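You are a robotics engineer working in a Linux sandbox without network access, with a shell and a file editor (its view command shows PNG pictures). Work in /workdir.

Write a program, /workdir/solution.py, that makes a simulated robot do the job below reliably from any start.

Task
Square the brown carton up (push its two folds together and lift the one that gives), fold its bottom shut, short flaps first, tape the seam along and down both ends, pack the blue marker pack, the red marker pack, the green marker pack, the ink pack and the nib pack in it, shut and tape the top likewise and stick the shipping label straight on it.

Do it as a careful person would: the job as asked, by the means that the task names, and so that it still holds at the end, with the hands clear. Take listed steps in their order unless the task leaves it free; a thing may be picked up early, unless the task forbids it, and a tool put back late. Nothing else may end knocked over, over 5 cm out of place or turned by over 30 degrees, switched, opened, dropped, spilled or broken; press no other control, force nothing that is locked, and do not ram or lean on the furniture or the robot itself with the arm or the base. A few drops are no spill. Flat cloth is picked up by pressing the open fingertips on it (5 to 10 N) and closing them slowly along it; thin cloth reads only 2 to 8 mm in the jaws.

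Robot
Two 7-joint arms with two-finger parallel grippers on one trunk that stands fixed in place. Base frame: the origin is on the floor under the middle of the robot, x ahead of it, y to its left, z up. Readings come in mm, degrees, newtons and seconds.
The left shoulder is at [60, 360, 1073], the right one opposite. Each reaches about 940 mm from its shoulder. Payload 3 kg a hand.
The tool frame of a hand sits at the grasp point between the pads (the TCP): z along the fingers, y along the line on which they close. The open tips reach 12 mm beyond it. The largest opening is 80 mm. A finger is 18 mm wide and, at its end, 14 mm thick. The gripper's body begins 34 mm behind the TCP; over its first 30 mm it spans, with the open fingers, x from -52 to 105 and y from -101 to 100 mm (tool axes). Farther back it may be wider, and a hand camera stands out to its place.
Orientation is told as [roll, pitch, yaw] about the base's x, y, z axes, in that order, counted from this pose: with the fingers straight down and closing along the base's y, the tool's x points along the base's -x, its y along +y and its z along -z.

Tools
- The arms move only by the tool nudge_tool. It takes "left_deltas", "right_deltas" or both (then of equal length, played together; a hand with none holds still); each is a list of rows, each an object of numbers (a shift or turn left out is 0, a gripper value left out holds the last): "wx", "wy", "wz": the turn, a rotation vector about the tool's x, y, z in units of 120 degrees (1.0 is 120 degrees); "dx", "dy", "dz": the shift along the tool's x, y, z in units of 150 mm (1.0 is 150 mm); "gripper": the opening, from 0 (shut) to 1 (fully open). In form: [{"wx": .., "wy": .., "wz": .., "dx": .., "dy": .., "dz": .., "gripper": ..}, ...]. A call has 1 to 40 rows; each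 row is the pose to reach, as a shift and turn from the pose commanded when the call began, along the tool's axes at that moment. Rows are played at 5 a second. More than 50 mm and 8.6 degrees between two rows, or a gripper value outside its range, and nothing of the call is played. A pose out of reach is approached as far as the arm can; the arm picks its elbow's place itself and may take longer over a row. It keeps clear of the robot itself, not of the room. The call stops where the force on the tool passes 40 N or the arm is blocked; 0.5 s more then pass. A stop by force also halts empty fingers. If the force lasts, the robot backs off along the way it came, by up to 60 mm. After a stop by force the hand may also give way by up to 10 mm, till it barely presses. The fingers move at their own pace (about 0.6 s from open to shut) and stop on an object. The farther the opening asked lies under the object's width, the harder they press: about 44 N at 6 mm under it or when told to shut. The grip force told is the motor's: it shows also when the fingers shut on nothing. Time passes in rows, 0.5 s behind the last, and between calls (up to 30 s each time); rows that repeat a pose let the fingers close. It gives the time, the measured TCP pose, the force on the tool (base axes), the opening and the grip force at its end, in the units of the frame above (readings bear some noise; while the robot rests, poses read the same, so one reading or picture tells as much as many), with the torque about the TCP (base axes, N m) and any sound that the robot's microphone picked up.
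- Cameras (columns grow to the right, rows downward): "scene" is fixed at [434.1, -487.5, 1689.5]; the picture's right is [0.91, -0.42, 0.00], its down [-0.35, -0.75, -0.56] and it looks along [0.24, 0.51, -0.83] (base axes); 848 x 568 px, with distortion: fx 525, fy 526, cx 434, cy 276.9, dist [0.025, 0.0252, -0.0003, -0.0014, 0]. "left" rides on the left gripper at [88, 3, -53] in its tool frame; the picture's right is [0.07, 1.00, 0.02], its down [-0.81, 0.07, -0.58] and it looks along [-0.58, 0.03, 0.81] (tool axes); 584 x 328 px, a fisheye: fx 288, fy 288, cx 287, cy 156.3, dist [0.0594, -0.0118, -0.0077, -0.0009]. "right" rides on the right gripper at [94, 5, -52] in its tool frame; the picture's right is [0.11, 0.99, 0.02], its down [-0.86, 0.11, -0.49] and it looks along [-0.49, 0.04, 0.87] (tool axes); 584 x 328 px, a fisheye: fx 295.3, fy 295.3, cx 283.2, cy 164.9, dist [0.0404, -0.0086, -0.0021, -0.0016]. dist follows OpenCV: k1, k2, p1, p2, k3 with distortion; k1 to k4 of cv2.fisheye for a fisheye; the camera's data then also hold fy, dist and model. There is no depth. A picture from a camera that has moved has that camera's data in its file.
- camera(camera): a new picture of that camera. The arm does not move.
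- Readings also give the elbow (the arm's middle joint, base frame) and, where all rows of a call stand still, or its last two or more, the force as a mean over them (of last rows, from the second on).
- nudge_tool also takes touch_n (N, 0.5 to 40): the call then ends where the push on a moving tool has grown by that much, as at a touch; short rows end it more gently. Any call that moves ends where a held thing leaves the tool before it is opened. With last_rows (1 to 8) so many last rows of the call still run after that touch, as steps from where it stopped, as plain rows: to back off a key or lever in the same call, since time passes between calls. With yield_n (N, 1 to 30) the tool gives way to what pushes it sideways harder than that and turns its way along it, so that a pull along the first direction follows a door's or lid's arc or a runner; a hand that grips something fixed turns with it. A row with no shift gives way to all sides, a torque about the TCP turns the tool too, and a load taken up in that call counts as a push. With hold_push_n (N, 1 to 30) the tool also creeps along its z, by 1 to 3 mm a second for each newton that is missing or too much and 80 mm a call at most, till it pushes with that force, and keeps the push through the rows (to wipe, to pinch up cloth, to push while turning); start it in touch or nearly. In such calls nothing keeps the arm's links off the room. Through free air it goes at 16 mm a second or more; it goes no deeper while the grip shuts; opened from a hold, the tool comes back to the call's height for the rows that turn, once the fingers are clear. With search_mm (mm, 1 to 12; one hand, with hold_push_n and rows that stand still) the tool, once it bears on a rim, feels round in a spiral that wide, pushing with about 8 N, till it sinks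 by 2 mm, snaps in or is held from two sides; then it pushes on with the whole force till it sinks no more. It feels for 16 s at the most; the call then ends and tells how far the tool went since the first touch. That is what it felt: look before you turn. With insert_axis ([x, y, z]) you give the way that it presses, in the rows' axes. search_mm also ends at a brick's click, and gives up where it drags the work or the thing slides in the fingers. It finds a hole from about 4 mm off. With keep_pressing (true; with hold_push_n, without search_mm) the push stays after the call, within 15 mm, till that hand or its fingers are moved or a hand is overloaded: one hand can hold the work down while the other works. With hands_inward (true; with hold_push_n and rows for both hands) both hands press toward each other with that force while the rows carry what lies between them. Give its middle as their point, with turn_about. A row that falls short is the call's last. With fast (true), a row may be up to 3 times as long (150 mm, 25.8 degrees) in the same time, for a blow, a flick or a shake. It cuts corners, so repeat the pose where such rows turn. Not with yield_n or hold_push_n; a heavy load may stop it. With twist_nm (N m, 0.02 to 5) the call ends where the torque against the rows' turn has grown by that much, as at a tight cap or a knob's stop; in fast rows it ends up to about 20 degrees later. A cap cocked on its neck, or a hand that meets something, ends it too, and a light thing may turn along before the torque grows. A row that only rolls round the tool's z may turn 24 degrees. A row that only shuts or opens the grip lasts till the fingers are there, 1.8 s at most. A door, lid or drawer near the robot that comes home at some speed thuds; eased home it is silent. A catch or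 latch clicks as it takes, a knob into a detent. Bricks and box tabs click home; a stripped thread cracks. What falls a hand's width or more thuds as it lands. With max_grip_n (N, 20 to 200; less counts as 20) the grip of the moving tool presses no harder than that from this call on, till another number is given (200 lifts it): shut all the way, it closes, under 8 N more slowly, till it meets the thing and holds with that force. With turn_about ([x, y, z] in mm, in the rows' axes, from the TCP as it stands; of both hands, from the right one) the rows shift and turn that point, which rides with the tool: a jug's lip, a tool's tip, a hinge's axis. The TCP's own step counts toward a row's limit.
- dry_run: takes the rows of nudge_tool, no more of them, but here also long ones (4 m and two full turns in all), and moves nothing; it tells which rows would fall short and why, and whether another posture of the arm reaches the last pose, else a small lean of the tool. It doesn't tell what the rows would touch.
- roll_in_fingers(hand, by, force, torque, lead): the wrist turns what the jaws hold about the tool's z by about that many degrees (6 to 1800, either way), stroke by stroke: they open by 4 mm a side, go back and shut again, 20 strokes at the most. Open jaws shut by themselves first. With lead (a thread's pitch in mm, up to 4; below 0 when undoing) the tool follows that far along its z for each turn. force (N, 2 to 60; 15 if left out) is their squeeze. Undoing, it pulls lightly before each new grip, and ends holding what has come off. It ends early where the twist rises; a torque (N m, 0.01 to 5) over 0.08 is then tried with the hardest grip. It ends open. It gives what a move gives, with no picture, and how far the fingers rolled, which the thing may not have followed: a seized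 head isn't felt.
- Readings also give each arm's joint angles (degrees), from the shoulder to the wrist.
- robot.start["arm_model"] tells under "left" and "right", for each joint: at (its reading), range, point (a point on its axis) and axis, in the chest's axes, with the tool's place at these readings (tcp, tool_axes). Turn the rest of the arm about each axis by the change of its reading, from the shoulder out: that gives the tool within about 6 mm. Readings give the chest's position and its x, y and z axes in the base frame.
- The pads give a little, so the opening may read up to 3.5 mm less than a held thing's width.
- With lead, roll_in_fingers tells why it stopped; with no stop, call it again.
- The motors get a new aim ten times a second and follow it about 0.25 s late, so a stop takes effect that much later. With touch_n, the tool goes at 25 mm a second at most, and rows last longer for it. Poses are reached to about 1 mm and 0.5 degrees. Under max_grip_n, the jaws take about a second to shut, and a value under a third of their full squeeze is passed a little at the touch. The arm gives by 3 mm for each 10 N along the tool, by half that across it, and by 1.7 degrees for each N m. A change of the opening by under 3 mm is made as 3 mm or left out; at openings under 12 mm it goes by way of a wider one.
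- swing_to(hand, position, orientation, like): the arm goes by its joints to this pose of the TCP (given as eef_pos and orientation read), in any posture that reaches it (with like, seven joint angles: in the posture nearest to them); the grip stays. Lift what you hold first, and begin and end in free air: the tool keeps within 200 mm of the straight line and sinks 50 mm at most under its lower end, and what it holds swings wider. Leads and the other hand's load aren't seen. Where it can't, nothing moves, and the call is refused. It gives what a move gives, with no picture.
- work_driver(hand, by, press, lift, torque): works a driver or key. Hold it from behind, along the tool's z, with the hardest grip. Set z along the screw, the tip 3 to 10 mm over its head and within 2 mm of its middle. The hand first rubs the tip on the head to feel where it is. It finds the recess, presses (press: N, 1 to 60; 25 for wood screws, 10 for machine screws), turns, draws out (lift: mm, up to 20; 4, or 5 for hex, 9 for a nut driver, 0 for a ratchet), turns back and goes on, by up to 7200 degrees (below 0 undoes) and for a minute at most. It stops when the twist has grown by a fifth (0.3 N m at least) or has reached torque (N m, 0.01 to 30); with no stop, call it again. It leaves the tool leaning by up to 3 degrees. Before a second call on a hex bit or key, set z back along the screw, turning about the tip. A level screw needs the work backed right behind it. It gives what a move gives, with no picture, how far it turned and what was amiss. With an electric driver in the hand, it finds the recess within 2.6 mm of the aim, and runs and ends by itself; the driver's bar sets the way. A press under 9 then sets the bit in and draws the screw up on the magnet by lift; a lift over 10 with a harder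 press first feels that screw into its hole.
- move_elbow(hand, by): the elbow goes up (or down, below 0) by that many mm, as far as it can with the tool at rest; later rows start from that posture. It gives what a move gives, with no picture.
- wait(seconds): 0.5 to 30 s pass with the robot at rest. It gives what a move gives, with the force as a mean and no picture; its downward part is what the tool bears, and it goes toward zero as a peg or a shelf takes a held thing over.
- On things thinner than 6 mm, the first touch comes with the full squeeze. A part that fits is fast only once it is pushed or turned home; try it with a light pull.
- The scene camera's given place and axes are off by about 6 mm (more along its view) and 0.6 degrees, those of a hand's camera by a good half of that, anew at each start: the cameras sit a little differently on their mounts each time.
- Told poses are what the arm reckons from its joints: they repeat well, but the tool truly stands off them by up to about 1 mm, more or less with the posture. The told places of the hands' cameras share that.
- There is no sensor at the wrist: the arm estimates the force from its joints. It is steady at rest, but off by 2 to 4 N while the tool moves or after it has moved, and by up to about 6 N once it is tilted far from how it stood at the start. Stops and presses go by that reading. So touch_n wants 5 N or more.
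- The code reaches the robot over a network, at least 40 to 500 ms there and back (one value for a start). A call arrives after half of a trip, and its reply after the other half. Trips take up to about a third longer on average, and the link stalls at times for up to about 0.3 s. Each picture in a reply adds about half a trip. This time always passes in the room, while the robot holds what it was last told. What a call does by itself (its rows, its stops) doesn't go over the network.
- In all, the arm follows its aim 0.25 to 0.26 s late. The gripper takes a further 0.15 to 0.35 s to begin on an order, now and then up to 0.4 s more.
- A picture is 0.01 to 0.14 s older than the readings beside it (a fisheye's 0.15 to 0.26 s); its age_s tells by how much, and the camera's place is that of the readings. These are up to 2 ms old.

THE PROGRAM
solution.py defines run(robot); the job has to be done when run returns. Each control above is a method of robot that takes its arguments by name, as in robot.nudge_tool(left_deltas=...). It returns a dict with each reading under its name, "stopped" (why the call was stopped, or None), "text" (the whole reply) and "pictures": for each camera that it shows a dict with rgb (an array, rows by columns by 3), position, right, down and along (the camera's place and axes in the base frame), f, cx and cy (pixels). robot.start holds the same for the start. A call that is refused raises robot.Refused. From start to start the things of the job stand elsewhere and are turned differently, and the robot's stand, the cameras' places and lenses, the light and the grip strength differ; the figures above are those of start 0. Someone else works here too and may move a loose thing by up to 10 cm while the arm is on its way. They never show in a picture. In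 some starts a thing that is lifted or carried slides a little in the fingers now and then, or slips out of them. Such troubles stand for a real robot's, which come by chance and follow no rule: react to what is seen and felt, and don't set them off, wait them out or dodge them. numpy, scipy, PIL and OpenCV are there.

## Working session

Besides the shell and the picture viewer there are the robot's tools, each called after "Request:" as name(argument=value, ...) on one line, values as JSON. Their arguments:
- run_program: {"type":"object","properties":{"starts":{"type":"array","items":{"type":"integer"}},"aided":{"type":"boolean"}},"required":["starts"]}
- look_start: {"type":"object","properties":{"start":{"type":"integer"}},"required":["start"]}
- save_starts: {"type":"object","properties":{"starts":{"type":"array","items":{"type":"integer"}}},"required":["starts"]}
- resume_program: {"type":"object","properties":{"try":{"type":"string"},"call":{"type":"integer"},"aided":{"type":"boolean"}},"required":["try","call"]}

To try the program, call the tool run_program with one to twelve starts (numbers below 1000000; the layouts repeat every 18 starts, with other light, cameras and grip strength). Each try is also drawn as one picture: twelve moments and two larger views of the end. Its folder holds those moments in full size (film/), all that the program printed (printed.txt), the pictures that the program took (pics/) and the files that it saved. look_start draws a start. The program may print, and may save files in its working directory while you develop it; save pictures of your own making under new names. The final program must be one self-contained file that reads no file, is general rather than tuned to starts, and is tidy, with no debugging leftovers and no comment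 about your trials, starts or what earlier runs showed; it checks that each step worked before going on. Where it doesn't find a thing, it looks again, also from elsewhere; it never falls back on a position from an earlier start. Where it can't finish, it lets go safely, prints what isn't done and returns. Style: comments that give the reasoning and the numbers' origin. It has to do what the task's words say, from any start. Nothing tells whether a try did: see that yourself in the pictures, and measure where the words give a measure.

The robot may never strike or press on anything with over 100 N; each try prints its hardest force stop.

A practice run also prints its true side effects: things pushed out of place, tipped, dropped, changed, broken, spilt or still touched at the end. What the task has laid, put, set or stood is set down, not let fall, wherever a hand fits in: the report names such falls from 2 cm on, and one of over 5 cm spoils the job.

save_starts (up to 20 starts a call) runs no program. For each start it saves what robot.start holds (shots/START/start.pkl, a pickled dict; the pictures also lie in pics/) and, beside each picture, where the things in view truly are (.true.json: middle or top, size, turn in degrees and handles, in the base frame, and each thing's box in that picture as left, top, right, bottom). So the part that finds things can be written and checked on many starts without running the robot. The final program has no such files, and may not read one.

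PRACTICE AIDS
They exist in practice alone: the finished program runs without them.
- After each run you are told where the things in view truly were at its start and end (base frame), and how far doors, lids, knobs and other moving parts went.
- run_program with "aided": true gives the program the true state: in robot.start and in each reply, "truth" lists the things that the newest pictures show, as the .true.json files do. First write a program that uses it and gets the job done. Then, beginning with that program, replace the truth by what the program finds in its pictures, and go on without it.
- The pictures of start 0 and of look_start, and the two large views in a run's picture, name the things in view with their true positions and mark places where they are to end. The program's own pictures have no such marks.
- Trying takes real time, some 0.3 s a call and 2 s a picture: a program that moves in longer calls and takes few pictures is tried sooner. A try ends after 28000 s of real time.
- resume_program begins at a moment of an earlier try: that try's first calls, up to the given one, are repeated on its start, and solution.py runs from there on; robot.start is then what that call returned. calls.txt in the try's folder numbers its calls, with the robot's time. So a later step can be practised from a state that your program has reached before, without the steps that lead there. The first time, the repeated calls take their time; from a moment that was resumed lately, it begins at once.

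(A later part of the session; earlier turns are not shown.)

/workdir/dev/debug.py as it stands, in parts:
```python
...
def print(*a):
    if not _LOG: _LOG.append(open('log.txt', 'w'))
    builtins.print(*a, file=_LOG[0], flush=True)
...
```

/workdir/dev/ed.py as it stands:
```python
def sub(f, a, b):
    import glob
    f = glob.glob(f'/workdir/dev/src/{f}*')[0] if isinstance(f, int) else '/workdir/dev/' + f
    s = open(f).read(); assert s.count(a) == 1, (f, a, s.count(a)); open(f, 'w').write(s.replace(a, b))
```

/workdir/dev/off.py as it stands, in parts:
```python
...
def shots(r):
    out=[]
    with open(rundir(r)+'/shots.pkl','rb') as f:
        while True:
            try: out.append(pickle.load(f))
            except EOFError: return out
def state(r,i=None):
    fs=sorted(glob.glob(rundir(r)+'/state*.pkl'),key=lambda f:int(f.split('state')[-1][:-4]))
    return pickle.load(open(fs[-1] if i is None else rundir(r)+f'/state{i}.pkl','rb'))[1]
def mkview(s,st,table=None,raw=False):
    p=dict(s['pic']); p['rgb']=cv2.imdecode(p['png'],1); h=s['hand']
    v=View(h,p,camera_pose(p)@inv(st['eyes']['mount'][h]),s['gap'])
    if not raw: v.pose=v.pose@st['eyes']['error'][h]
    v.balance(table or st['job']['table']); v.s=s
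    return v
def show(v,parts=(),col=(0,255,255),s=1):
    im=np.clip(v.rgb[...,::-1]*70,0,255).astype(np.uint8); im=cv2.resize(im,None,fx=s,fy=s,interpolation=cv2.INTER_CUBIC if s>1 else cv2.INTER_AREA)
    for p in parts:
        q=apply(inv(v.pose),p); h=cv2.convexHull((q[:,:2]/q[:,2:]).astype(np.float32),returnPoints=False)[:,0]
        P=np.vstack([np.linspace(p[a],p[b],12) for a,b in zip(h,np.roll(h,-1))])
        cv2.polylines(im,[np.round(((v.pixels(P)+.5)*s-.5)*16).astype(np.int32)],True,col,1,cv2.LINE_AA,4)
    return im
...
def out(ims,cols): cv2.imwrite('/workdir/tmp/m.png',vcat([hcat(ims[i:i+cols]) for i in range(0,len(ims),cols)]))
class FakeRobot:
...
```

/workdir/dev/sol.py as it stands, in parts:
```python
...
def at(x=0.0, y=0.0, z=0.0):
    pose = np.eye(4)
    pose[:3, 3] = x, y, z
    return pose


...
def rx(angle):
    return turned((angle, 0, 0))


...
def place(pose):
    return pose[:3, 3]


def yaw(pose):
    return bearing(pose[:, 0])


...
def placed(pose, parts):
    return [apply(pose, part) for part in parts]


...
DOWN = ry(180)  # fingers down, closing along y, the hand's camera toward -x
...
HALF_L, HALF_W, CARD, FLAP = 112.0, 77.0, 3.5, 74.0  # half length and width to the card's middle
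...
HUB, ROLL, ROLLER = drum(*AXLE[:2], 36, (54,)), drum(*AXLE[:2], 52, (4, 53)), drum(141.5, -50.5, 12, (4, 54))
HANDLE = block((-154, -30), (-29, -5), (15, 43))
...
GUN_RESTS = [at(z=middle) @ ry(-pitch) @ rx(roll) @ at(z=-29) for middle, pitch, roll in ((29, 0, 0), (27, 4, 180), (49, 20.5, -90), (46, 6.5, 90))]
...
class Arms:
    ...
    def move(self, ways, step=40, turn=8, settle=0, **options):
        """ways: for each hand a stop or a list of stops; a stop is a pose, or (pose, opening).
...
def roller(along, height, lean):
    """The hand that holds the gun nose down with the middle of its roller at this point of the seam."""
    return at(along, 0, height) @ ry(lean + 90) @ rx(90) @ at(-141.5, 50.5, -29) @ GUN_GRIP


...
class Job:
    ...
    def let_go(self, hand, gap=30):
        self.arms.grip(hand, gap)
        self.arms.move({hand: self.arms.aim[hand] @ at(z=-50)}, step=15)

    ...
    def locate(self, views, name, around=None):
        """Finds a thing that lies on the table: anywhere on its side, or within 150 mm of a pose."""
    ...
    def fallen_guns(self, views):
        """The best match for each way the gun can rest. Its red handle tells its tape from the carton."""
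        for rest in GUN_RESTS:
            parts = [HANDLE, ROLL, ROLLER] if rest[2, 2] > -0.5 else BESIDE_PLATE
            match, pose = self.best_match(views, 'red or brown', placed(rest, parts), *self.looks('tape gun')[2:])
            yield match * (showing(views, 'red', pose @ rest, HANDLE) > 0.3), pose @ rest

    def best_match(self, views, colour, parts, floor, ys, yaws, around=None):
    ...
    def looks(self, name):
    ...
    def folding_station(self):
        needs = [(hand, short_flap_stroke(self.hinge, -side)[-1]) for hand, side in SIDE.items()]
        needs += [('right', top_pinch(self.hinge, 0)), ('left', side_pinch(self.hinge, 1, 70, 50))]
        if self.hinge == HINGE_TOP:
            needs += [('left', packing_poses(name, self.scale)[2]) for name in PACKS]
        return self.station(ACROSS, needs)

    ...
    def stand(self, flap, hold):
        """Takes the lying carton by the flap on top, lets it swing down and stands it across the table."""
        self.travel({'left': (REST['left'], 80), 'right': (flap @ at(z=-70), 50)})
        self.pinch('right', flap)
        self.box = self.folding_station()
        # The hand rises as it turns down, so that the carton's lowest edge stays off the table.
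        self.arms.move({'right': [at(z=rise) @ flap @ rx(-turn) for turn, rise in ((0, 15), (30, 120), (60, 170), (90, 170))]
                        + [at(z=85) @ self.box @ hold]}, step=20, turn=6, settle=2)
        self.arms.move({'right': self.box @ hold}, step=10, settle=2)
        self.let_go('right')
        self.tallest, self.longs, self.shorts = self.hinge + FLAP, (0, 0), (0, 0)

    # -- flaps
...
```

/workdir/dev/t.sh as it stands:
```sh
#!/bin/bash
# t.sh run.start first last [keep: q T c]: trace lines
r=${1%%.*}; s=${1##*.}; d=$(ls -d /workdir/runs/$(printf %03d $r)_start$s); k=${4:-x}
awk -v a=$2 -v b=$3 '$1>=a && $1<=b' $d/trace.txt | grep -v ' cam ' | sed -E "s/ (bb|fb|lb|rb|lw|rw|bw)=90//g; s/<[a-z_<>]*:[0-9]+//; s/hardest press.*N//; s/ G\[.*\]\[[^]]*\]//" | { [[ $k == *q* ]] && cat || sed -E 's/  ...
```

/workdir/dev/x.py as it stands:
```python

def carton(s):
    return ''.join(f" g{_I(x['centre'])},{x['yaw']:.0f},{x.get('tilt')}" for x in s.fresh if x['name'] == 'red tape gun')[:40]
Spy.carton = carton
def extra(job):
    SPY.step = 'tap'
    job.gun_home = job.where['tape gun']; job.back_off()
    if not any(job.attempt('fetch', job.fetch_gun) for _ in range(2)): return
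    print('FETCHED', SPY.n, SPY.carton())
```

```bash
cd /workdir/dev; grep -n "def _locate" -A22 debug.py | head -40; ./t.sh 101.135 140 160 | cut -c1-170; cat > ../tmp/a.py <<'E'
import sys; sys.path.insert(0,'/workdir/dev')
from off import *
st=state('84.135',6); S=shots(101)
j=Job(FakeRobot()); j.__dict__.update(st['job'])
V=[mkview(s,st) for s in S[:2]]
print(j.best_match(V,*j.looks('tape gun'))[0],[ (round(m,2),place(p),yaw(p)) for m,p in j.fallen_guns(V)])
p=j.locate(V,'tape gun')
out([show(v,placed(p,[HANDLE,ROLL,ROLLER]),s=1) for v in V],2)
E
python3 ../tmp/a.py
```

```text
140 travel:817 L[450,400,329] e[0.2,-0.0,0.5] F[0,0,-1] g79.9 g[647,-356,814],172,90
141 travel:813 R[700,-348,324] swing e[0.4,0.5,-0.1] F[0,-2,1] t2.2 g[647,-356,814],172,90
142 travel:817 R[700,-348,306] e[0.3,0.3,0.6] F[0,0,0] g79.9 g[647,-356,814],172,90
144 travel:807 R[700,-348,324] e[0.1,0.1,-0.1] F[0,-1,0] g79.9 g[647,-356,814],172,90
145 travel:813 R[623,-323,324] swing e[-0.1,0.1,0.4] F[0,-1,2] t2.4 g[647,-356,814],172,90
146 travel:817 R[623,-323,306] e[-0.2,0.1,0.1] F[-1,0,0] g79.9 g[647,-356,814],172,90
148 travel:807 R[623,-323,324] e[-0.1,-0.1,-0.1] F[0,-2,-1] g79.9 g[647,-356,814],172,90
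149 travel:813 R[611,-449,354] swing e[-0.6,-0.5,-0.4] F[-1,-1,0] t2.6 g[647,-356,814],172,90
150 travel:817 R[611,-449,354] e[-0.5,-0.4,-0.4] F[-1,-1,0] g79.9 g[647,-356,814],172,90
152 travel:813 R[534,-424,354] swing e[-0.0,0.4,-0.0] F[-1,-1,1] t2.4 g[647,-356,814],172,90
153 travel:817 R[534,-424,354] e[0.1,0.5,0.1] F[-1,-1,1] g79.9 g[647,-356,814],172,90
155 travel:813 R[529,-359,323] swing e[-0.1,-0.3,-0.1] F[0,-1,-1] t3.8 g[647,-356,814],172,90
156 travel:817 R[529,-359,227] e[-0.7,0.1,-0.4] F[-3,-2,2] g79.9 g[647,-356,814],172,90
157 grip_gun:1182 R[529,-359,147] e[-0.5,0.0,0.1] F[1,-2,1] g79.9 g[647,-356,814],172,90
158 grip_gun:1183 R[529,-359,147] e[-0.5,0.0,0.1] F[1,-2,1] g0.0 g[647,-356,814],172,90
159 let_go:829 R[529,-359,147] e[-0.5,0.0,0.1] F[1,-2,1] g79.9 g[647,-356,814],172,90
160 let_go:830 R[529,-359,197] e[-0.1,0.2,0.5] F[-1,-1,0] g79.9 g[647,-356,814],172,90
0.3277118509049536 [(np.float64(0.42), array([ 656.2, -350.1,  750.8]), np.float64(163.69904811465724)), (np.float64(0.84), array([ 656.9, -373.5,  806.7]), np.float64(-164.7032630907935)), (np.float64(0.85), array([ 651.1, -325.7,  799.8]), np.float64(175.43224590718842)), (np.float64(0.87), array([ 642.4, -381.7,  796.8]), np.float64(175.13441467258522))]
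```

View /workdir/tmp/m.png

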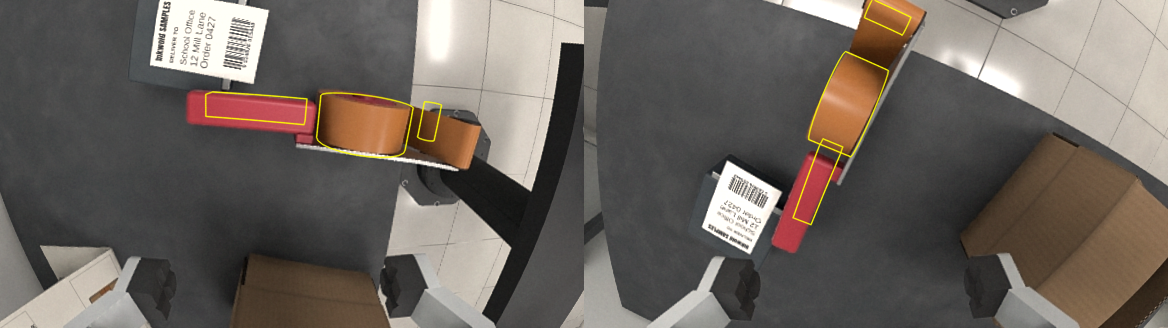

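```bash
cd /workdir/dev; cat > ../tmp/e.py <<'E'
import sys; sys.path.insert(0,'/workdir/dev')
from ed import sub
sub(15, '''# How it can come to rest after a fall: as it should, on its other side, on its roll, on its roller.''',
'''# How it can come to rest after a fall: as it should, on its other side, or on its roll with the handle
# on the table or on the feeder.''')
sub(15, "(46, 6.5, 90)", "(62.5, 0, -90)")
sub(50, '''        side = -np.sign(self.where['tape gun'][2, 1])
        leaning = self.gun_home @ at(40, 52 * side) @ rx(30 * side) @ at(0, 29 * side, place(grip)[2] - self.table) @ DOWN
''', '''        leaning = self.gun_home @ at(40, 52) @ rx(30) @ at(0, 29, place(grip)[2] - self.table) @ DOWN
''')
E
python3 ../tmp/e.py; python3 build.py; python3 - <<'E'
from sol import *
for r in GUN_RESTS: print(np.round(r[2,:3],2))
E
python3 ../tmp/a.py;  python3 build.py from=84.135:6 last=6 x=x.py stop=1
```

```text
[0. 0. 1.]
[ 0.07  0.   -1.  ]
[ 0.35 -0.94  0.  ]
[ 0. -1.  0.]
0.3277118509049536 [(np.float64(0.42), array([ 656.2, -350.1,  750.8]), np.float64(163.69904811465724)), (np.float64(0.84), array([ 656.9, -373.5,  806.7]), np.float64(-164.7032630907935)), (np.float64(0.85), array([ 651.1, -325.7,  799.8]), np.float64(175.43224590718842)), (np.float64(0.96), array([ 650. , -327.1,  813.3]), np.float64(173.1328801502182))]
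resume 084_start135 call 134
```

Request:
resume_program(try="092_start135", call=174, aided=true)

```text
start 135: the program ran to its end; ended at 418 s after 55 calls; force stops 0; side effects: none; picture: runs/103_start135/film.png
truly, at the start (base frame, mm): brown carton middle [740.0, 90.0, 752.0], turned -98.0 degrees; marker pack middle [784.0, 337.0, 761.0], turned 95.0 degrees; brown carton inside top [696.0, 96.0, 828.0], turned -98.0 degrees; marker pack middle [607.0, 333.0, 761.0], turned 88.0 degrees; marker pack middle [702.0, 336.0, 761.0], turned -83.0 degrees; ink pack middle [881.0, 258.0, 770.0], turned -89.0 degrees; nib pack middle [921.0, 356.0, 770.0], turned -112.0 degrees; shipping label middle [777.0, -445.0, 825.0], turned -103.0 degrees; brown carton right bottom flap middle [631.0, -82.0, 754.0], turned to -0.0 degrees (shut 90.0, open 0.0); brown carton back bottom flap middle [632.0, -46.0, 761.0], turned to 0.0 degrees (shut 90.0, open 0.0); brown carton back wall middle [720.0, -58.0, 761.0], turned to 178.0 degrees (shut 90.0, open 0.0); red tape gun middle [739.0, -280.0, 779.0], turned 22.0 degrees; brown carton left bottom flap middle [660.0, 136.0, 758.0], turned to 0.0 degrees (shut 90.0, open 0.0); brown carton front bottom flap middle [652.0, 102.0, 752.0], turned to 0.0 degrees (shut 90.0, open 0.0); brown carton back top flap middle [808.0, -70.0, 761.0], turned to 0.0 degrees (shut 90.0, open 0.0); brown carton left wall middle [745.0, 125.0, 758.0], turned to 2.0 degrees (shut 90.0, open 0.0)
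truly, at the end (base frame, mm): brown carton middle [659.0, -91.0, 876.0], turned -15.0 degrees; marker pack middle [784.0, 337.0, 761.0], turned 95.0 degrees; brown carton inside top [679.0, -17.0, 921.0], turned -15.0 degrees; marker pack middle [607.0, 333.0, 761.0], turned 88.0 degrees; marker pack middle [702.0, 336.0, 761.0], turned -83.0 degrees; ink pack middle [881.0, 258.0, 770.0], turned -89.0 degrees; nib pack middle [921.0, 356.0, 770.0], turned -112.0 degrees; shipping label middle [777.0, -445.0, 825.0], turned -103.0 degrees; brown carton front bottom flap middle [666.0, -66.0, 956.0], turned to 41.0 degrees (shut 90.0, open 0.0); red tape gun middle [740.0, -330.0, 779.0], turned 11.0 degrees; brown carton right bottom flap middle [751.0, -36.0, 926.0], turned to 86.0 degrees (shut 90.0, open 0.0); label feeder middle [802.0, -451.0, 787.0], turned -103.0 degrees; brown carton left bottom flap middle [609.0, 2.0, 925.0], turned to 86.8 degrees (shut 90.0, open 0.0); brown carton front top flap middle [659.0, -90.0, 788.0], turned to 0.7 degrees (shut 90.0, open 0.0); brown carton back bottom flap middle [696.0, 37.0, 959.0], turned to 32.6 degrees (shut 90.0, open 0.0); brown carton left wall middle [572.0, 13.0, 876.0], turned to 89.2 degrees (shut 90.0, open 0.0)
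truly, parts that move: brown carton right bottom flap turns from 90 (shut) to 0 (open) degrees: -0 at the start, -0 to 86 on the way, 86 at the end; brown carton back bottom flap turns from 90 (shut) to 0 (open) degrees: 0 at the start, 0 to 32.6 on the way, 32.6 at the end; brown carton back wall turns from 90 (shut) to 0 (open) degrees: 178 at the start, 90.8 to 178 on the way, 90.8 at the end; brown carton left bottom flap turns from 90 (shut) to 0 (open) degrees: 0 at the start, 0 to 86.8 on the way, 86.8 at the end; brown carton front bottom flap turns from 90 (shut) to 0 (open) degrees: 0 at the start, 0 to 41 on the way, 41 at the end; brown carton back top flap turns from 90 (shut) to 0 (open) degrees: 0 at the start, 0 to 1.3 on the way, 1.3 at the end; brown carton left wall turns from 90 (shut) to 0 (open) degrees: 2 at the start, 2 to 89.2 on the way, 89.2 at the end; brown carton front top flap turns from 90 (shut) to 0 (open) degrees: 0.7 at the start, 0.7 to 0.7 on the way, 0.7 at the end
```

```bash
cd /workdir; cut -c1-200 runs/103_start135/log.txt | tail -50
```

```text
== end call=134 t=260 real=0 lab[204,-385,74,2,0,73,75] g[647,-356,814],172,90
  NOTE 136 ['let_go:831', '<lambda>:793'] right hand out of reach, approached as far as the arm can: row 2 (row 2: the arm is stretched; short by 10.0 mm and 0.0 degrees)
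  tape gun: [650,-327,173] m0.96 find err [3.1,28.8,67.3,1.0]
  tape gun: [649,-327,173] m0.95 find err [2.1,29.1,67.3,1.2]
  tape gun: [748,-303,-167] m0.35 find err [-5.7,27.2,113.8,0.2]
  REFUSED 175 swing_to ['travel:814', 'tip_gun:1241', 'fetch_gun:1252'] it found no way there; nothing moved
  tape gun: [740,-330,11] m0.94 find err [-0.5,-0.2,0.8,-0.2]
FETCHED 188  g[740,-330,779],11,0
```

```bash
cd /workdir/dev; cat > ../tmp/e.py <<'E'
import sys; sys.path.insert(0,'/workdir/dev')
from ed import sub
sub(50, '''        self.box = self.folding_station()
''', '''        goal = self.folding_station()
''')
sub(50, '''                        + [at(z=85) @ self.box @ hold]}, step=20, turn=6, settle=2)
        self.arms.move({'right': self.box @ hold}, step=10, settle=2)
        self.let_go('right')
        self.tallest, self.longs, self.shorts = self.hinge + FLAP, (0, 0), (0, 0)
''', '''                        + [at(z=85) @ goal @ hold]}, step=20, turn=6, settle=2)
        self.arms.move({'right': goal @ hold}, step=10, settle=2)
        self.let_go('right')
        self.box, self.tallest, self.longs, self.shorts = goal, self.hinge + FLAP, (0, 0), (0, 0)
''')
E
python3 ../tmp/e.py; python3 build.py; python3 smoke.py | tail -3; cat f.sh
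```

```text
== end call=621 t=0 real=16
#!/bin/bash
# f.sh [run] [pattern]: failures of a multi-start run
r=${1:-$(ls /workdir/runs | sort -V | tail -1 | cut -d_ -f1)}
for d in /workdir/runs/${r}_*; do n=${d##*start}; echo "### $n (L$((n%18))) $(grep '^==' $d/log.txt | tail -1 | cut -c1-62)"; grep -E "FAILED|SETBACK|NOTE|not done|${2:-zzz}" $d/log.txt | grep -vE "hardest press|stops so far" | sed -E 's/; the commanded pose is now the measured one//; s/, approached as far as the arm can//; s/^(not done: [^,]*),.*/\1/' | head -${N:-7} | cut -c1-${W:-170}
done; true
```

Request:
run_program(starts=[159,160,161,163,166,168,173,174,175,181], aided=true)

```text
start 159: the program ran to its end; ended at 1233 s after 655 calls; force stops 0; side effects: none; picture: runs/104_start159/film.png
truly, at the start (base frame, mm): brown carton middle [671.0, -29.0, 736.0], turned -89.0 degrees; marker pack middle [611.0, 265.0, 746.0], turned -92.0 degrees; brown carton inside top [627.0, -29.0, 813.0], turned -89.0 degrees; marker pack middle [695.0, 205.0, 746.0], turned -83.0 degrees; marker pack middle [767.0, 248.0, 746.0], turned -87.0 degrees; ink pack middle [890.0, 299.0, 756.0], turned -84.0 degrees; nib pack middle [872.0, 117.0, 756.0], turned -65.0 degrees; shipping label middle [733.0, -499.0, 810.0], turned -97.0 degrees; brown carton back bottom flap middle [584.0, -180.0, 745.0], turned to 0.0 degrees (shut 90.0, open 0.0); brown carton back wall middle [673.0, -179.0, 745.0], turned to 178.0 degrees (shut 90.0, open 0.0); brown carton right bottom flap middle [589.0, -215.0, 739.0], turned to -0.0 degrees (shut 90.0, open 0.0); brown carton front bottom flap middle [583.0, -30.0, 736.0], turned to 0.0 degrees (shut 90.0, open 0.0); brown carton back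 top flap middle [762.0, -177.0, 745.0], turned to 0.0 degrees (shut 90.0, open 0.0); brown carton left bottom flap middle [586.0, 5.0, 743.0], turned to 0.0 degrees (shut 90.0, open 0.0); brown carton left wall middle [671.0, 6.0, 743.0], turned to 2.0 degrees (shut 90.0, open 0.0); red tape gun middle [667.0, -356.0, 764.0], turned 0.0 degrees
truly, at the end (base frame, mm): brown carton middle [629.0, -171.0, 787.0], turned 165.0 degrees; shipping label middle [638.0, -131.0, 840.0], turned -105.0 degrees; red tape gun middle [673.0, -358.0, 764.0], turned -1.0 degrees; brown carton front top flap middle [639.0, -134.0, 838.0], turned to 90.2 degrees (shut 90.0, open 0.0); brown carton right top flap middle [578.0, -78.0, 834.0], turned to 89.9 degrees (shut 90.0, open 0.0)
truly, parts that move: brown carton back bottom flap turns from 90 (shut) to 0 (open) degrees: 0 at the start, -2.3 to 90.3 on the way, 90 at the end; brown carton back wall turns from 90 (shut) to 0 (open) degrees: 178 at the start, 45 to 178 on the way, 90.1 at the end; brown carton right bottom flap turns from 90 (shut) to 0 (open) degrees: -0 at the start, -0 to 107.3 on the way, 89.8 at the end; brown carton front bottom flap turns from 90 (shut) to 0 (open) degrees: 0 at the start, -0.5 to 90.3 on the way, 90 at the end; brown carton back top flap turns from 90 (shut) to 0 (open) degrees: 0 at the start, -105 to 90.3 on the way, 90.2 at the end; brown carton left bottom flap turns from 90 (shut) to 0 (open) degrees: 0 at the start, 0 to 109.3 on the way, 89.7 at the end; brown carton left wall turns from 90 (shut) to 0 (open) degrees: 2 at the start, 2 to 135 on the way, 89.9 at the end; brown carton front top flap turns from 90 (shut) to 0 (open) degrees: 0 at the start, -101.8 to 90.3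 on the way, 90.2 at the end

start 160: the program ran to its end; ended at 1245 s after 669 calls; force stops 0; side effects: none; picture: runs/104_start160/film.png
truly, at the start (base frame, mm): brown carton middle [708.0, 71.0, 745.0], turned -94.0 degrees; marker pack middle [623.0, 334.0, 755.0], turned -76.0 degrees; brown carton inside top [663.0, 74.0, 822.0], turned -94.0 degrees; marker pack middle [702.0, 348.0, 755.0], turned -85.0 degrees; marker pack middle [805.0, 325.0, 755.0], turned -84.0 degrees; ink pack middle [871.0, 333.0, 764.0], turned -82.0 degrees; nib pack middle [890.0, 216.0, 764.0], turned -73.0 degrees; shipping label middle [793.0, -410.0, 819.0], turned -92.0 degrees; brown carton back bottom flap middle [609.0, -73.0, 754.0], turned to 0.0 degrees (shut 90.0, open 0.0); brown carton back wall middle [698.0, -79.0, 754.0], turned to 178.0 degrees (shut 90.0, open 0.0); red tape gun middle [702.0, -266.0, 773.0], turned 3.0 degrees; brown carton back top flap middle [787.0, -84.0, 754.0], turned to 0.0 degrees (shut 90.0, open 0.0); brown carton front bottom flap middle [619.0, 77.0, 745.0], turned to 0.0 degrees (shut 90.0, open 0.0); brown carton left bottom flap middle [625.0, 111.0, 752.0], turned to 0.0 degrees (shut 90.0, open 0.0); brown carton left wall middle [710.0, 106.0, 752.0], turned to 2.0 degrees (shut 90.0, open 0.0); brown carton front top flap middle [796.0, 65.0, 745.0], turned to 0.0 degrees (shut 90.0, open 0.0)
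truly, at the end (base frame, mm): brown carton middle [649.0, -102.0, 796.0], turned 165.0 degrees; shipping label middle [660.0, -61.0, 849.0], turned -106.0 degrees; red tape gun middle [718.0, -267.0, 773.0], turned 3.0 degrees
truly, parts that move: brown carton back bottom flap turns from 90 (shut) to 0 (open) degrees: 0 at the start, -2.1 to 90.3 on the way, 90 at the end; brown carton back wall turns from 90 (shut) to 0 (open) degrees: 178 at the start, 45 to 178 on the way, 90.1 at the end; brown carton back top flap turns from 90 (shut) to 0 (open) degrees: 0 at the start, -103.9 to 90.3 on the way, 90.2 at the end; brown carton front bottom flap turns from 90 (shut) to 0 (open) degrees: 0 at the start, -1.7 to 90.2 on the way, 90 at the end; brown carton left bottom flap turns from 90 (shut) to 0 (open) degrees: 0 at the start, 0 to 108.5 on the way, 89.7 at the end; brown carton left wall turns from 90 (shut) to 0 (open) degrees: 2 at the start, 2 to 135 on the way, 89.9 at the end; brown carton front top flap turns from 90 (shut) to 0 (open) degrees: 0 at the start, -101.7 to 90.3 on the way, 90.2 at the end; brown carton left top flap turns from 90 (shut) to 0 (open) degrees: 0 at the start, -5.8 to 101.8 on the way, 89.9 at the end

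start 161: the program ran to its end; ended at 1557 s after 746 calls; force stops 0; side effects: none; picture: runs/104_start161/film.png
truly, at the start (base frame, mm): brown carton middle [703.0, -10.0, 743.0], turned -85.0 degrees; marker pack middle [619.0, 241.0, 753.0], turned -99.0 degrees; brown carton inside top [658.0, -14.0, 820.0], turned -85.0 degrees; marker pack middle [705.0, 218.0, 753.0], turned -98.0 degrees; marker pack middle [791.0, 224.0, 753.0], turned -91.0 degrees; ink pack middle [903.0, 302.0, 763.0], turned -102.0 degrees; nib pack middle [886.0, 149.0, 763.0], turned -87.0 degrees; shipping label middle [732.0, -498.0, 816.0], turned -97.0 degrees; brown carton back bottom flap middle [628.0, -167.0, 752.0], turned to 0.0 degrees (shut 90.0, open 0.0); brown carton right bottom flap middle [635.0, -202.0, 745.0], turned to -0.0 degrees (shut 90.0, open 0.0); brown carton back wall middle [716.0, -159.0, 752.0], turned to 178.0 degrees (shut 90.0, open 0.0); brown carton right wall middle [719.0, -194.0, 745.0], turned to 2.0 degrees (shut 90.0, open 0.0); brown carton front bottom flap middle [614.0, -18.0, 743.0], turned to 0.0 degrees (shut 90.0, open 0.0); red tape gun middle [668.0, -348.0, 770.0], turned 6.0 degrees; brown carton left bottom flap middle [615.0, 18.0, 749.0], turned to 0.0 degrees (shut 90.0, open 0.0); brown carton back top flap middle [805.0, -151.0, 752.0], turned to 0.0 degrees (shut 90.0, open 0.0)
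truly, at the end (base frame, mm): brown carton middle [628.0, -161.0, 793.0], turned 164.0 degrees; shipping label middle [638.0, -120.0, 846.0], turned -106.0 degrees; red tape gun middle [667.0, -348.0, 770.0], turned 6.0 degrees; brown carton front top flap middle [638.0, -124.0, 844.0], turned to 90.2 degrees (shut 90.0, open 0.0); brown carton right top flap middle [578.0, -67.0, 840.0], turned to 89.9 degrees (shut 90.0, open 0.0); label feeder middle [758.0, -501.0, 779.0], turned -97.0 degrees
truly, parts that move: brown carton back bottom flap turns from 90 (shut) to 0 (open) degrees: 0 at the start, -2.3 to 90 on the way, 90 at the end; brown carton right bottom flap turns from 90 (shut) to 0 (open) degrees: -0 at the start, -0 to 108.8 on the way, 89.7 at the end; brown carton back wall turns from 90 (shut) to 0 (open) degrees: 178 at the start, 45 to 178 on the way, 90.1 at the end; brown carton right wall turns from 90 (shut) to 0 (open) degrees: 2 at the start, 2 to 135 on the way, 89.9 at the end; brown carton front bottom flap turns from 90 (shut) to 0 (open) degrees: 0 at the start, -0.8 to 90 on the way, 90 at the end; brown carton left bottom flap turns from 90 (shut) to 0 (open) degrees: 0 at the start, 0 to 108.2 on the way, 89.7 at the end; brown carton back top flap turns from 90 (shut) to 0 (open) degrees: 0 at the start, -104 to 90.3 on the way, 90.2 at the end; brown carton right top flap turns from 90 (shut) to 0 (open) degrees: -0 at the start, -0 to 103.8 on the way, 89.9 at the end

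start 163: the program ran to its end; ended at 1484 s after 753 calls; force stops 0; side effects: order label is still touched; marker pack was let fall 3 cm into its place; picture: runs/104_start163/film.png
truly, at the start (base frame, mm): brown carton middle [686.0, 24.0, 740.0], turned -105.0 degrees; marker pack middle [773.0, 241.0, 749.0], turned -73.0 degrees; brown carton inside top [643.0, 36.0, 816.0], turned -105.0 degrees; marker pack middle [596.0, 239.0, 749.0], turned -88.0 degrees; marker pack middle [694.0, 231.0, 749.0], turned -78.0 degrees; ink pack middle [849.0, 294.0, 757.0], turned -80.0 degrees; nib pack middle [858.0, 188.0, 757.0], turned -76.0 degrees; shipping label middle [806.0, -481.0, 813.0], turned -89.0 degrees; brown carton right bottom flap middle [555.0, -132.0, 742.0], turned to -0.0 degrees (shut 90.0, open 0.0); brown carton back bottom flap middle [560.0, -97.0, 749.0], turned to 0.0 degrees (shut 90.0, open 0.0); brown carton right wall middle [637.0, -155.0, 742.0], turned to 2.0 degrees (shut 90.0, open 0.0); brown carton back wall middle [646.0, -121.0, 749.0], turned to 178.0 degrees (shut 90.0, open 0.0); brown carton left bottom flap middle [613.0, 80.0, 746.0], turned to 0.0 degrees (shut 90.0, open 0.0); brown carton right top flap middle [719.0, -177.0, 742.0], turned to -0.0 degrees (shut 90.0, open 0.0); brown carton back top flap middle [732.0, -144.0, 749.0], turned to 0.0 degrees (shut 90.0, open 0.0); brown carton front bottom flap middle [600.0, 47.0, 740.0], turned to 0.0 degrees (shut 90.0, open 0.0)
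truly, at the end (base frame, mm): brown carton middle [600.0, -121.0, 790.0], turned 163.0 degrees; shipping label middle [416.0, -377.0, 1013.0], turned 140.0 degrees; brown carton front top flap middle [611.0, -85.0, 841.0], turned to 90.2 degrees (shut 90.0, open 0.0)
truly, parts that move: brown carton right bottom flap turns from 90 (shut) to 0 (open) degrees: -0 at the start, -0 to 108.5 on the way, 89.7 at the end; brown carton back bottom flap turns from 90 (shut) to 0 (open) degrees: 0 at the start, -2.3 to 90.1 on the way, 90 at the end; brown carton right wall turns from 90 (shut) to 0 (open) degrees: 2 at the start, 2 to 135 on the way, 89.9 at the end; brown carton back wall turns from 90 (shut) to 0 (open) degrees: 178 at the start, 45 to 178 on the way, 90.1 at the end; brown carton left bottom flap turns from 90 (shut) to 0 (open) degrees: 0 at the start, 0 to 108.5 on the way, 89.7 at the end; brown carton right top flap turns from 90 (shut) to 0 (open) degrees: -0 at the start, -0 to 102.5 on the way, 89.9 at the end; brown carton back top flap turns from 90 (shut) to 0 (open) degrees: 0 at the start, -103.8 to 90.3 on the way, 90.2 at the end; brown carton front bottom flap turns from 90 (shut) to 0 (open) degrees: 0 at the start, -0.3 to 90 on the way, 90 at the end

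start 166: the program ran to its end; ended at 1275 s after 653 calls; force stops 0; side effects: none; picture: runs/104_start166/film.png
truly, at the start (base frame, mm): brown carton middle [697.0, 52.0, 742.0], turned -89.0 degrees; marker pack middle [607.0, 320.0, 751.0], turned -87.0 degrees; brown carton inside top [652.0, 51.0, 818.0], turned -89.0 degrees; marker pack middle [704.0, 295.0, 751.0], turned -83.0 degrees; marker pack middle [810.0, 298.0, 751.0], turned -82.0 degrees; ink pack middle [891.0, 334.0, 760.0], turned -71.0 degrees; nib pack middle [883.0, 190.0, 760.0], turned -96.0 degrees; shipping label middle [764.0, -461.0, 815.0], turned -95.0 degrees; brown carton back bottom flap middle [611.0, -100.0, 751.0], turned to 0.0 degrees (shut 90.0, open 0.0); brown carton back wall middle [700.0, -98.0, 751.0], turned to 178.0 degrees (shut 90.0, open 0.0); brown carton front bottom flap middle [608.0, 50.0, 742.0], turned to 0.0 degrees (shut 90.0, open 0.0); red tape gun middle [710.0, -317.0, 769.0], turned 1.0 degrees; brown carton left bottom flap middle [611.0, 85.0, 748.0], turned to 0.0 degrees (shut 90.0, open 0.0); brown carton back top flap middle [789.0, -96.0, 751.0], turned to 0.0 degrees (shut 90.0, open 0.0); brown carton left wall middle [696.0, 87.0, 748.0], turned to 2.0 degrees (shut 90.0, open 0.0)
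truly, at the end (base frame, mm): brown carton middle [650.0, -132.0, 792.0], turned 165.0 degrees; shipping label middle [660.0, -90.0, 845.0], turned -106.0 degrees; red tape gun middle [707.0, -317.0, 769.0], turned 1.0 degrees; brown carton front top flap middle [660.0, -95.0, 843.0], turned to 90.2 degrees (shut 90.0, open 0.0)
truly, parts that move: brown carton back bottom flap turns from 90 (shut) to 0 (open) degrees: 0 at the start, -2.3 to 90 on the way, 90 at the end; brown carton back wall turns from 90 (shut) to 0 (open) degrees: 178 at the start, 45 to 178 on the way, 90.1 at the end; brown carton front bottom flap turns from 90 (shut) to 0 (open) degrees: 0 at the start, -0.3 to 90 on the way, 90 at the end; brown carton left bottom flap turns from 90 (shut) to 0 (open) degrees: 0 at the start, 0 to 106.6 on the way, 89.7 at the end; brown carton back top flap turns from 90 (shut) to 0 (open) degrees: 0 at the start, -104.6 to 90.3 on the way, 90.2 at the end; brown carton left wall turns from 90 (shut) to 0 (open) degrees: 2 at the start, 2 to 135 on the way, 89.9 at the end; brown carton left top flap turns from 90 (shut) to 0 (open) degrees: 0 at the start, -5.7 to 104.4 on the way, 89.9 at the end; brown carton right bottom flap turns from 90 (shut) to 0 (open) degrees: -0 at the start, -0 to 108.8 on the way, 89.7 at the end

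start 168: the program ran to its end; ended at 1413 s after 690 calls; force stops 0; side effects: none; picture: runs/104_start168/film.png
truly, at the start (base frame, mm): brown carton middle [697.0, 68.0, 746.0], turned -93.0 degrees; marker pack middle [612.0, 304.0, 755.0], turned -94.0 degrees; brown carton inside top [652.0, 70.0, 822.0], turned -93.0 degrees; marker pack middle [799.0, 295.0, 755.0], turned -76.0 degrees; marker pack middle [705.0, 258.0, 755.0], turned -105.0 degrees; ink pack middle [911.0, 237.0, 764.0], turned -113.0 degrees; nib pack middle [862.0, 393.0, 764.0], turned -84.0 degrees; shipping label middle [869.0, -442.0, 819.0], turned -85.0 degrees; brown carton back bottom flap middle [601.0, -78.0, 755.0], turned to 0.0 degrees (shut 90.0, open 0.0); brown carton right bottom flap middle [603.0, -113.0, 748.0], turned to -0.0 degrees (shut 90.0, open 0.0); brown carton back wall middle [690.0, -82.0, 755.0], turned to 178.0 degrees (shut 90.0, open 0.0); brown carton front bottom flap middle [608.0, 72.0, 746.0], turned to 0.0 degrees (shut 90.0, open 0.0); brown carton right wall middle [688.0, -117.0, 748.0], turned to 2.0 degrees (shut 90.0, open 0.0); brown carton left bottom flap middle [613.0, 107.0, 752.0], turned to 0.0 degrees (shut 90.0, open 0.0); brown carton left wall middle [698.0, 103.0, 752.0], turned to 2.0 degrees (shut 90.0, open 0.0); red tape gun middle [691.0, -283.0, 773.0], turned -8.0 degrees
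truly, at the end (base frame, mm): brown carton middle [649.0, -122.0, 796.0], turned 165.0 degrees; shipping label middle [659.0, -81.0, 849.0], turned -105.0 degrees; red tape gun middle [695.0, -286.0, 773.0], turned -9.0 degrees; brown carton front top flap middle [659.0, -85.0, 847.0], turned to 90.2 degrees (shut 90.0, open 0.0)
truly, parts that move: brown carton back bottom flap turns from 90 (shut) to 0 (open) degrees: 0 at the start, -2.3 to 90.1 on the way, 90 at the end; brown carton right bottom flap turns from 90 (shut) to 0 (open) degrees: -0 at the start, -0 to 108.1 on the way, 89.7 at the end; brown carton back wall turns from 90 (shut) to 0 (open) degrees: 178 at the start, 45 to 178 on the way, 90.1 at the end; brown carton front bottom flap turns from 90 (shut) to 0 (open) degrees: 0 at the start, -0.8 to 90 on the way, 90 at the end; brown carton right wall turns from 90 (shut) to 0 (open) degrees: 2 at the start, 2 to 135 on the way, 89.9 at the end; brown carton left bottom flap turns from 90 (shut) to 0 (open) degrees: 0 at the start, 0 to 108 on the way, 89.7 at the end; brown carton left wall turns from 90 (shut) to 0 (open) degrees: 2 at the start, 2 to 135 on the way, 89.9 at the end; brown carton right top flap turns from 90 (shut) to 0 (open) degrees: -0 at the start, -0 to 102.3 on the way, 89.9 at the end

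start 173: the program ran to its end; ended at 1278 s after 673 calls; force stops 0; side effects: none; picture: runs/104_start173/film.png
truly, at the start (base frame, mm): brown carton middle [721.0, 151.0, 737.0], turned -91.0 degrees; marker pack middle [566.0, 394.0, 747.0], turned -75.0 degrees; brown carton inside top [676.0, 152.0, 814.0], turned -91.0 degrees; marker pack middle [656.0, 381.0, 747.0], turned -65.0 degrees; marker pack middle [742.0, 391.0, 747.0], turned -65.0 degrees; ink pack middle [817.0, 464.0, 756.0], turned -73.0 degrees; nib pack middle [842.0, 364.0, 756.0], turned -78.0 degrees; shipping label middle [829.0, -339.0, 811.0], turned -86.0 degrees; brown carton left bottom flap middle [637.0, 188.0, 744.0], turned to 0.0 degrees (shut 90.0, open 0.0); brown carton front bottom flap middle [632.0, 153.0, 737.0], turned to 0.0 degrees (shut 90.0, open 0.0); brown carton left wall middle [722.0, 186.0, 744.0], turned to 2.0 degrees (shut 90.0, open 0.0); brown carton back bottom flap middle [629.0, 3.0, 746.0], turned to 0.0 degrees (shut 90.0, open 0.0); brown carton right bottom flap middle [632.0, -32.0, 740.0], turned to -0.0 degrees (shut 90.0, open 0.0); brown carton left top flap middle [807.0, 184.0, 744.0], turned to 0.0 degrees (shut 90.0, open 0.0); brown carton back wall middle [717.0, 1.0, 746.0], turned to 178.0 degrees (shut 90.0, open 0.0); brown carton front top flap middle [810.0, 149.0, 737.0], turned to 0.0 degrees (shut 90.0, open 0.0)
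truly, at the end (base frame, mm): brown carton middle [660.0, -52.0, 788.0], turned 165.0 degrees; shipping label middle [668.0, -10.0, 841.0], turned -105.0 degrees
truly, parts that move: brown carton left bottom flap turns from 90 (shut) to 0 (open) degrees: 0 at the start, 0 to 107.9 on the way, 89.7 at the end; brown carton front bottom flap turns from 90 (shut) to 0 (open) degrees: 0 at the start, -0.2 to 90.3 on the way, 90 at the end; brown carton left wall turns from 90 (shut) to 0 (open) degrees: 2 at the start, 2 to 135 on the way, 89.9 at the end; brown carton back bottom flap turns from 90 (shut) to 0 (open) degrees: 0 at the start, -2.2 to 90.3 on the way, 90 at the end; brown carton right bottom flap turns from 90 (shut) to 0 (open) degrees: -0 at the start, -0 to 107.3 on the way, 89.7 at the end; brown carton left top flap turns from 90 (shut) to 0 (open) degrees: 0 at the start, -5.9 to 102.3 on the way, 89.9 at the end; brown carton back wall turns from 90 (shut) to 0 (open) degrees: 178 at the start, 45 to 178 on the way, 90.2 at the end; brown carton front top flap turns from 90 (shut) to 0 (open) degrees: 0 at the start, -102.1 to 90.3 on the way, 90.2 at the end

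start 174: the program ran to its end; ended at 1457 s after 718 calls; force stops 0; side effects: none; picture: runs/104_start174/film.png
truly, at the start (base frame, mm): brown carton middle [661.0, 133.0, 746.0], turned -86.0 degrees; marker pack middle [753.0, 382.0, 756.0], turned 70.0 degrees; brown carton inside top [617.0, 130.0, 823.0], turned -86.0 degrees; marker pack middle [585.0, 426.0, 756.0], turned 69.0 degrees; marker pack middle [672.0, 424.0, 756.0], turned -99.0 degrees; ink pack middle [823.0, 224.0, 765.0], turned -84.0 degrees; nib pack middle [860.0, 462.0, 765.0], turned -77.0 degrees; shipping label middle [772.0, -358.0, 819.0], turned -113.0 degrees; red tape gun middle [711.0, -194.0, 773.0], turned 6.0 degrees; brown carton back wall middle [672.0, -17.0, 755.0], turned to 178.0 degrees (shut 90.0, open 0.0); brown carton back bottom flap middle [583.0, -23.0, 755.0], turned to 0.0 degrees (shut 90.0, open 0.0); brown carton back top flap middle [760.0, -11.0, 755.0], turned to 0.0 degrees (shut 90.0, open 0.0); label feeder middle [796.0, -368.0, 782.0], turned -113.0 degrees; brown carton left bottom flap middle [574.0, 162.0, 753.0], turned to 0.0 degrees (shut 90.0, open 0.0); brown carton front bottom flap middle [573.0, 127.0, 746.0], turned to 0.0 degrees (shut 90.0, open 0.0); brown carton front top flap middle [750.0, 139.0, 746.0], turned to 0.0 degrees (shut 90.0, open 0.0)
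truly, at the end (base frame, mm): brown carton middle [661.0, -41.0, 797.0], turned 165.0 degrees; shipping label middle [671.0, 0.0, 849.0], turned -105.0 degrees; brown carton right top flap middle [609.0, 53.0, 844.0], turned to 89.9 degrees (shut 90.0, open 0.0)
truly, parts that move: brown carton back wall turns from 90 (shut) to 0 (open) degrees: 178 at the start, 45 to 178 on the way, 90.1 at the end; brown carton back bottom flap turns from 90 (shut) to 0 (open) degrees: 0 at the start, -2.3 to 90.3 on the way, 90 at the end; brown carton back top flap turns from 90 (shut) to 0 (open) degrees: 0 at the start, -106 to 90.3 on the way, 90.2 at the end; brown carton left bottom flap turns from 90 (shut) to 0 (open) degrees: 0 at the start, 0 to 110.7 on the way, 89.7 at the end; brown carton front bottom flap turns from 90 (shut) to 0 (open) degrees: 0 at the start, -1.5 to 90.3 on the way, 90 at the end; brown carton front top flap turns from 90 (shut) to 0 (open) degrees: 0 at the start, -101.2 to 90.3 on the way, 90.2 at the end; brown carton left wall turns from 90 (shut) to 0 (open) degrees: 2 at the start, 2 to 135 on the way, 89.9 at the end; brown carton left top flap turns from 90 (shut) to 0 (open) degrees: 0 at the start, -5.8 to 102.6 on the way, 89.9 at the end

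start 175: the program ran to its end; ended at 1425 s after 685 calls; force stops 0; side effects: none; picture: runs/104_start175/film.png
truly, at the start (base frame, mm): brown carton middle [665.0, 105.0, 733.0], turned -71.0 degrees; marker pack middle [777.0, 362.0, 742.0], turned 91.0 degrees; brown carton inside top [623.0, 90.0, 810.0], turned -71.0 degrees; marker pack middle [700.0, 341.0, 742.0], turned -83.0 degrees; marker pack middle [622.0, 376.0, 742.0], turned 94.0 degrees; ink pack middle [940.0, 374.0, 750.0], turned -127.0 degrees; nib pack middle [845.0, 386.0, 750.0], turned -80.0 degrees; shipping label middle [762.0, -413.0, 807.0], turned -93.0 degrees; brown carton back bottom flap middle [629.0, -66.0, 742.0], turned to 0.0 degrees (shut 90.0, open 0.0); brown carton front bottom flap middle [581.0, 76.0, 733.0], turned to 0.0 degrees (shut 90.0, open 0.0); brown carton left bottom flap middle [573.0, 110.0, 740.0], turned to 0.0 degrees (shut 90.0, open 0.0); brown carton back wall middle [713.0, -37.0, 742.0], turned to 178.0 degrees (shut 90.0, open 0.0); brown carton left wall middle [653.0, 138.0, 740.0], turned to 2.0 degrees (shut 90.0, open 0.0); red tape gun middle [732.0, -240.0, 761.0], turned 41.0 degrees; brown carton back top flap middle [797.0, -9.0, 742.0], turned to 0.0 degrees (shut 90.0, open 0.0); brown carton front top flap middle [749.0, 133.0, 733.0], turned to 0.0 degrees (shut 90.0, open 0.0)
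truly, at the end (base frame, mm): brown carton middle [658.0, -49.0, 784.0], turned 164.0 degrees; shipping label middle [668.0, -9.0, 837.0], turned -106.0 degrees
truly, parts that move: brown carton back bottom flap turns from 90 (shut) to 0 (open) degrees: 0 at the start, -2.3 to 90.2 on the way, 90 at the end; brown carton front bottom flap turns from 90 (shut) to 0 (open) degrees: 0 at the start, -0.6 to 90 on the way, 90 at the end; brown carton left bottom flap turns from 90 (shut) to 0 (open) degrees: 0 at the start, 0 to 109.3 on the way, 89.7 at the end; brown carton back wall turns from 90 (shut) to 0 (open) degrees: 178 at the start, 45 to 178 on the way, 90.1 at the end; brown carton left wall turns from 90 (shut) to 0 (open) degrees: 2 at the start, 2 to 135 on the way, 89.9 at the end; brown carton back top flap turns from 90 (shut) to 0 (open) degrees: 0 at the start, -104.1 to 90.3 on the way, 90.2 at the end; brown carton front top flap turns from 90 (shut) to 0 (open) degrees: 0 at the start, -101.6 to 90.3 on the way, 90.2 at the end; brown carton left top flap turns from 90 (shut) to 0 (open) degrees: 0 at the start, -5.8 to 102.4 on the way, 89.9 at the end

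start 181: the program ran to its end; ended at 1553 s after 707 calls; force stops 0; side effects: none; picture: runs/104_start181/film.png
truly, at the start (base frame, mm): brown carton middle [686.0, 24.0, 740.0], turned -105.0 degrees; marker pack middle [773.0, 241.0, 749.0], turned -73.0 degrees; brown carton inside top [643.0, 36.0, 816.0], turned -105.0 degrees; marker pack middle [596.0, 239.0, 749.0], turned -88.0 degrees; marker pack middle [694.0, 231.0, 749.0], turned -78.0 degrees; ink pack middle [849.0, 294.0, 757.0], turned -80.0 degrees; nib pack middle [858.0, 188.0, 757.0], turned -76.0 degrees; shipping label middle [806.0, -481.0, 813.0], turned -89.0 degrees; brown carton back bottom flap middle [560.0, -97.0, 749.0], turned to 0.0 degrees (shut 90.0, open 0.0); brown carton back wall middle [646.0, -121.0, 749.0], turned to 178.0 degrees (shut 90.0, open 0.0); brown carton back top flap middle [732.0, -144.0, 749.0], turned to 0.0 degrees (shut 90.0, open 0.0); brown carton front bottom flap middle [600.0, 47.0, 740.0], turned to 0.0 degrees (shut 90.0, open 0.0); brown carton left bottom flap middle [613.0, 80.0, 746.0], turned to 0.0 degrees (shut 90.0, open 0.0); brown carton left wall middle [695.0, 58.0, 746.0], turned to 2.0 degrees (shut 90.0, open 0.0); brown carton front top flap middle [771.0, 0.0, 740.0], turned to 0.0 degrees (shut 90.0, open 0.0); red tape gun middle [746.0, -336.0, 767.0], turned 27.0 degrees
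truly, at the end (base frame, mm): brown carton middle [651.0, -132.0, 790.0], turned 165.0 degrees; shipping label middle [660.0, -90.0, 843.0], turned -105.0 degrees; brown carton front top flap middle [661.0, -95.0, 841.0], turned to 90.0 degrees (shut 90.0, open 0.0)
truly, parts that move: brown carton back bottom flap turns from 90 (shut) to 0 (open) degrees: 0 at the start, -2.3 to 90.3 on the way, 90 at the end; brown carton back wall turns from 90 (shut) to 0 (open) degrees: 178 at the start, 45 to 178 on the way, 90.2 at the end; brown carton back top flap turns from 90 (shut) to 0 (open) degrees: 0 at the start, -104.7 to 90.3 on the way, 90.2 at the end; brown carton front bottom flap turns from 90 (shut) to 0 (open) degrees: 0 at the start, -0.3 to 90.2 on the way, 90 at the end; brown carton left bottom flap turns from 90 (shut) to 0 (open) degrees: 0 at the start, 0 to 106.7 on the way, 89.7 at the end; brown carton left wall turns from 90 (shut) to 0 (open) degrees: 2 at the start, 2 to 135 on the way, 89.8 at the end; brown carton front top flap turns from 90 (shut) to 0 (open) degrees: 0 at the start, -100.7 to 90.1 on the way, 90 at the end; brown carton right wall turns from 90 (shut) to 0 (open) degrees: 2 at the start, 2 to 89.9 on the way, 89.8 at the end
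```

```bash
cd /workdir; dev/f.sh 104 '^[a-z][a-z ]*: '; grep -n "==" runs/104_start163/log.txt | tail -4 | cut -c1-150
```

```text
### 159 (L15) == end call=654 t=1233 real=1206 lab[-2,-35,105,0,0,104,105] c
### 160 (L16) == end call=669 t=1245 real=1209 lab[-2,-35,104,-1,0,103,104] 
### 161 (L17) == end call=746 t=1557 real=1416 lab[-2,-34,105,0,0,105,105] c
  NOTE 311 ['pick:1446', 'stow:1491'] stopped in row 7 (left hand): the force on the tool changed by as much as was asked; the commanded pose now lies on the row's line, 
SETBACK 11 311 the arm stopped (stopped in row 7 (left hand): the force on the tool changed by as much as was asked; the commanded pose now lies on the row's line, as far
packing the red marker pack: the arm stopped (stopped in row 7 (left hand): the force on the tool changed by as much as was asked; the commanded pose now lies on the row'
  NOTE 559 ['take_gun:1264', 'tape_seam:1348'] stopped in row 9 (right hand): the held thing left the tool
SETBACK 18 559 the arm stopped (stopped in row 9 (right hand): the held thing left the tool)
taping the top: the arm stopped (stopped in row 9 (right hand): the held thing left the tool)
### 163 (L1) == end call=753 t=1484 real=1395 lab[-162,-376,275,65,93,213,3
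  NOTE 376 ['pick:1449', 'shift_pack:1466'] stopped in row 6 (left hand): the held thing left the tool
SETBACK 12 376 the arm stopped (stopped in row 6 (left hand): the held thing left the tool)
packing the green marker pack: the arm stopped (stopped in row 6 (left hand): the held thing left the tool)
SETBACK 21 693 the label is not on the carton
pressing the label down: the label is not on the carton
SETBACK 21 706 the label is not on the carton
pressing the label down: the label is not on the carton
### 166 (L4) == end call=653 t=1275 real=1239 lab[-2,-35,105,-1,0,105,105] 
### 168 (L6) == end call=689 t=1413 real=1305 lab[-1,-34,104,0,0,103,104] c
SETBACK 11 309 the fingers missed the red marker pack
packing the red marker pack: the fingers missed the red marker pack
### 173 (L11) == end call=673 t=1278 real=1227 lab[-2,-33,105,0,0,104,105] c
SETBACK 13 387 the fingers missed the ink pack
packing the ink pack: the fingers missed the ink pack
### 174 (L12) == end call=718 t=1456 real=1333 lab[-1,-36,104,0,0,104,105] c
  NOTE 313 ['travel:814', 'stow:1493'] stopped (left hand): the held thing left the tool
SETBACK 11 313 the arm stopped (stopped (left hand): the held thing left the tool)
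packing the red marker pack: the arm stopped (stopped (left hand): the held thing left the tool)
  NOTE 369 ['pick:1449', 'stow:1491'] stopped in row 6 (left hand): the held thing left the tool
SETBACK 12 369 the arm stopped (stopped in row 6 (left hand): the held thing left the tool)
packing the green marker pack: the arm stopped (stopped in row 6 (left hand): the held thing left the tool)
  NOTE 395 ['travel:808', 'stow:1493'] stopped in row 6 (left hand): the held thing left the tool
### 175 (L13) == end call=685 t=1425 real=1332 lab[-4,-33,105,0,0,104,105] c
### 181 (L1) == end call=707 t=1553 real=1396 lab[-3,-35,105,0,0,105,105] c
SETBACK 14 472 the nib pack has been moved
packing the nib pack: the nib pack has been moved
112:== 21 pressing the label down call=714 t=1425 real=1352 c=[600,-121,790],163,90 ft=90
115:== 21 pressing the label down call=727 t=1445 real=1367 c=[600,-121,790],163,90 ft=90
118:== 21 pressing the label down call=740 t=1465 real=1381 c=[600,-121,790],163,90 ft=90
122:== end call=753 t=1484 real=1395 lab[-162,-376,275,65,93,213,337] c=[600,-121,790],163,90 ft=90
```

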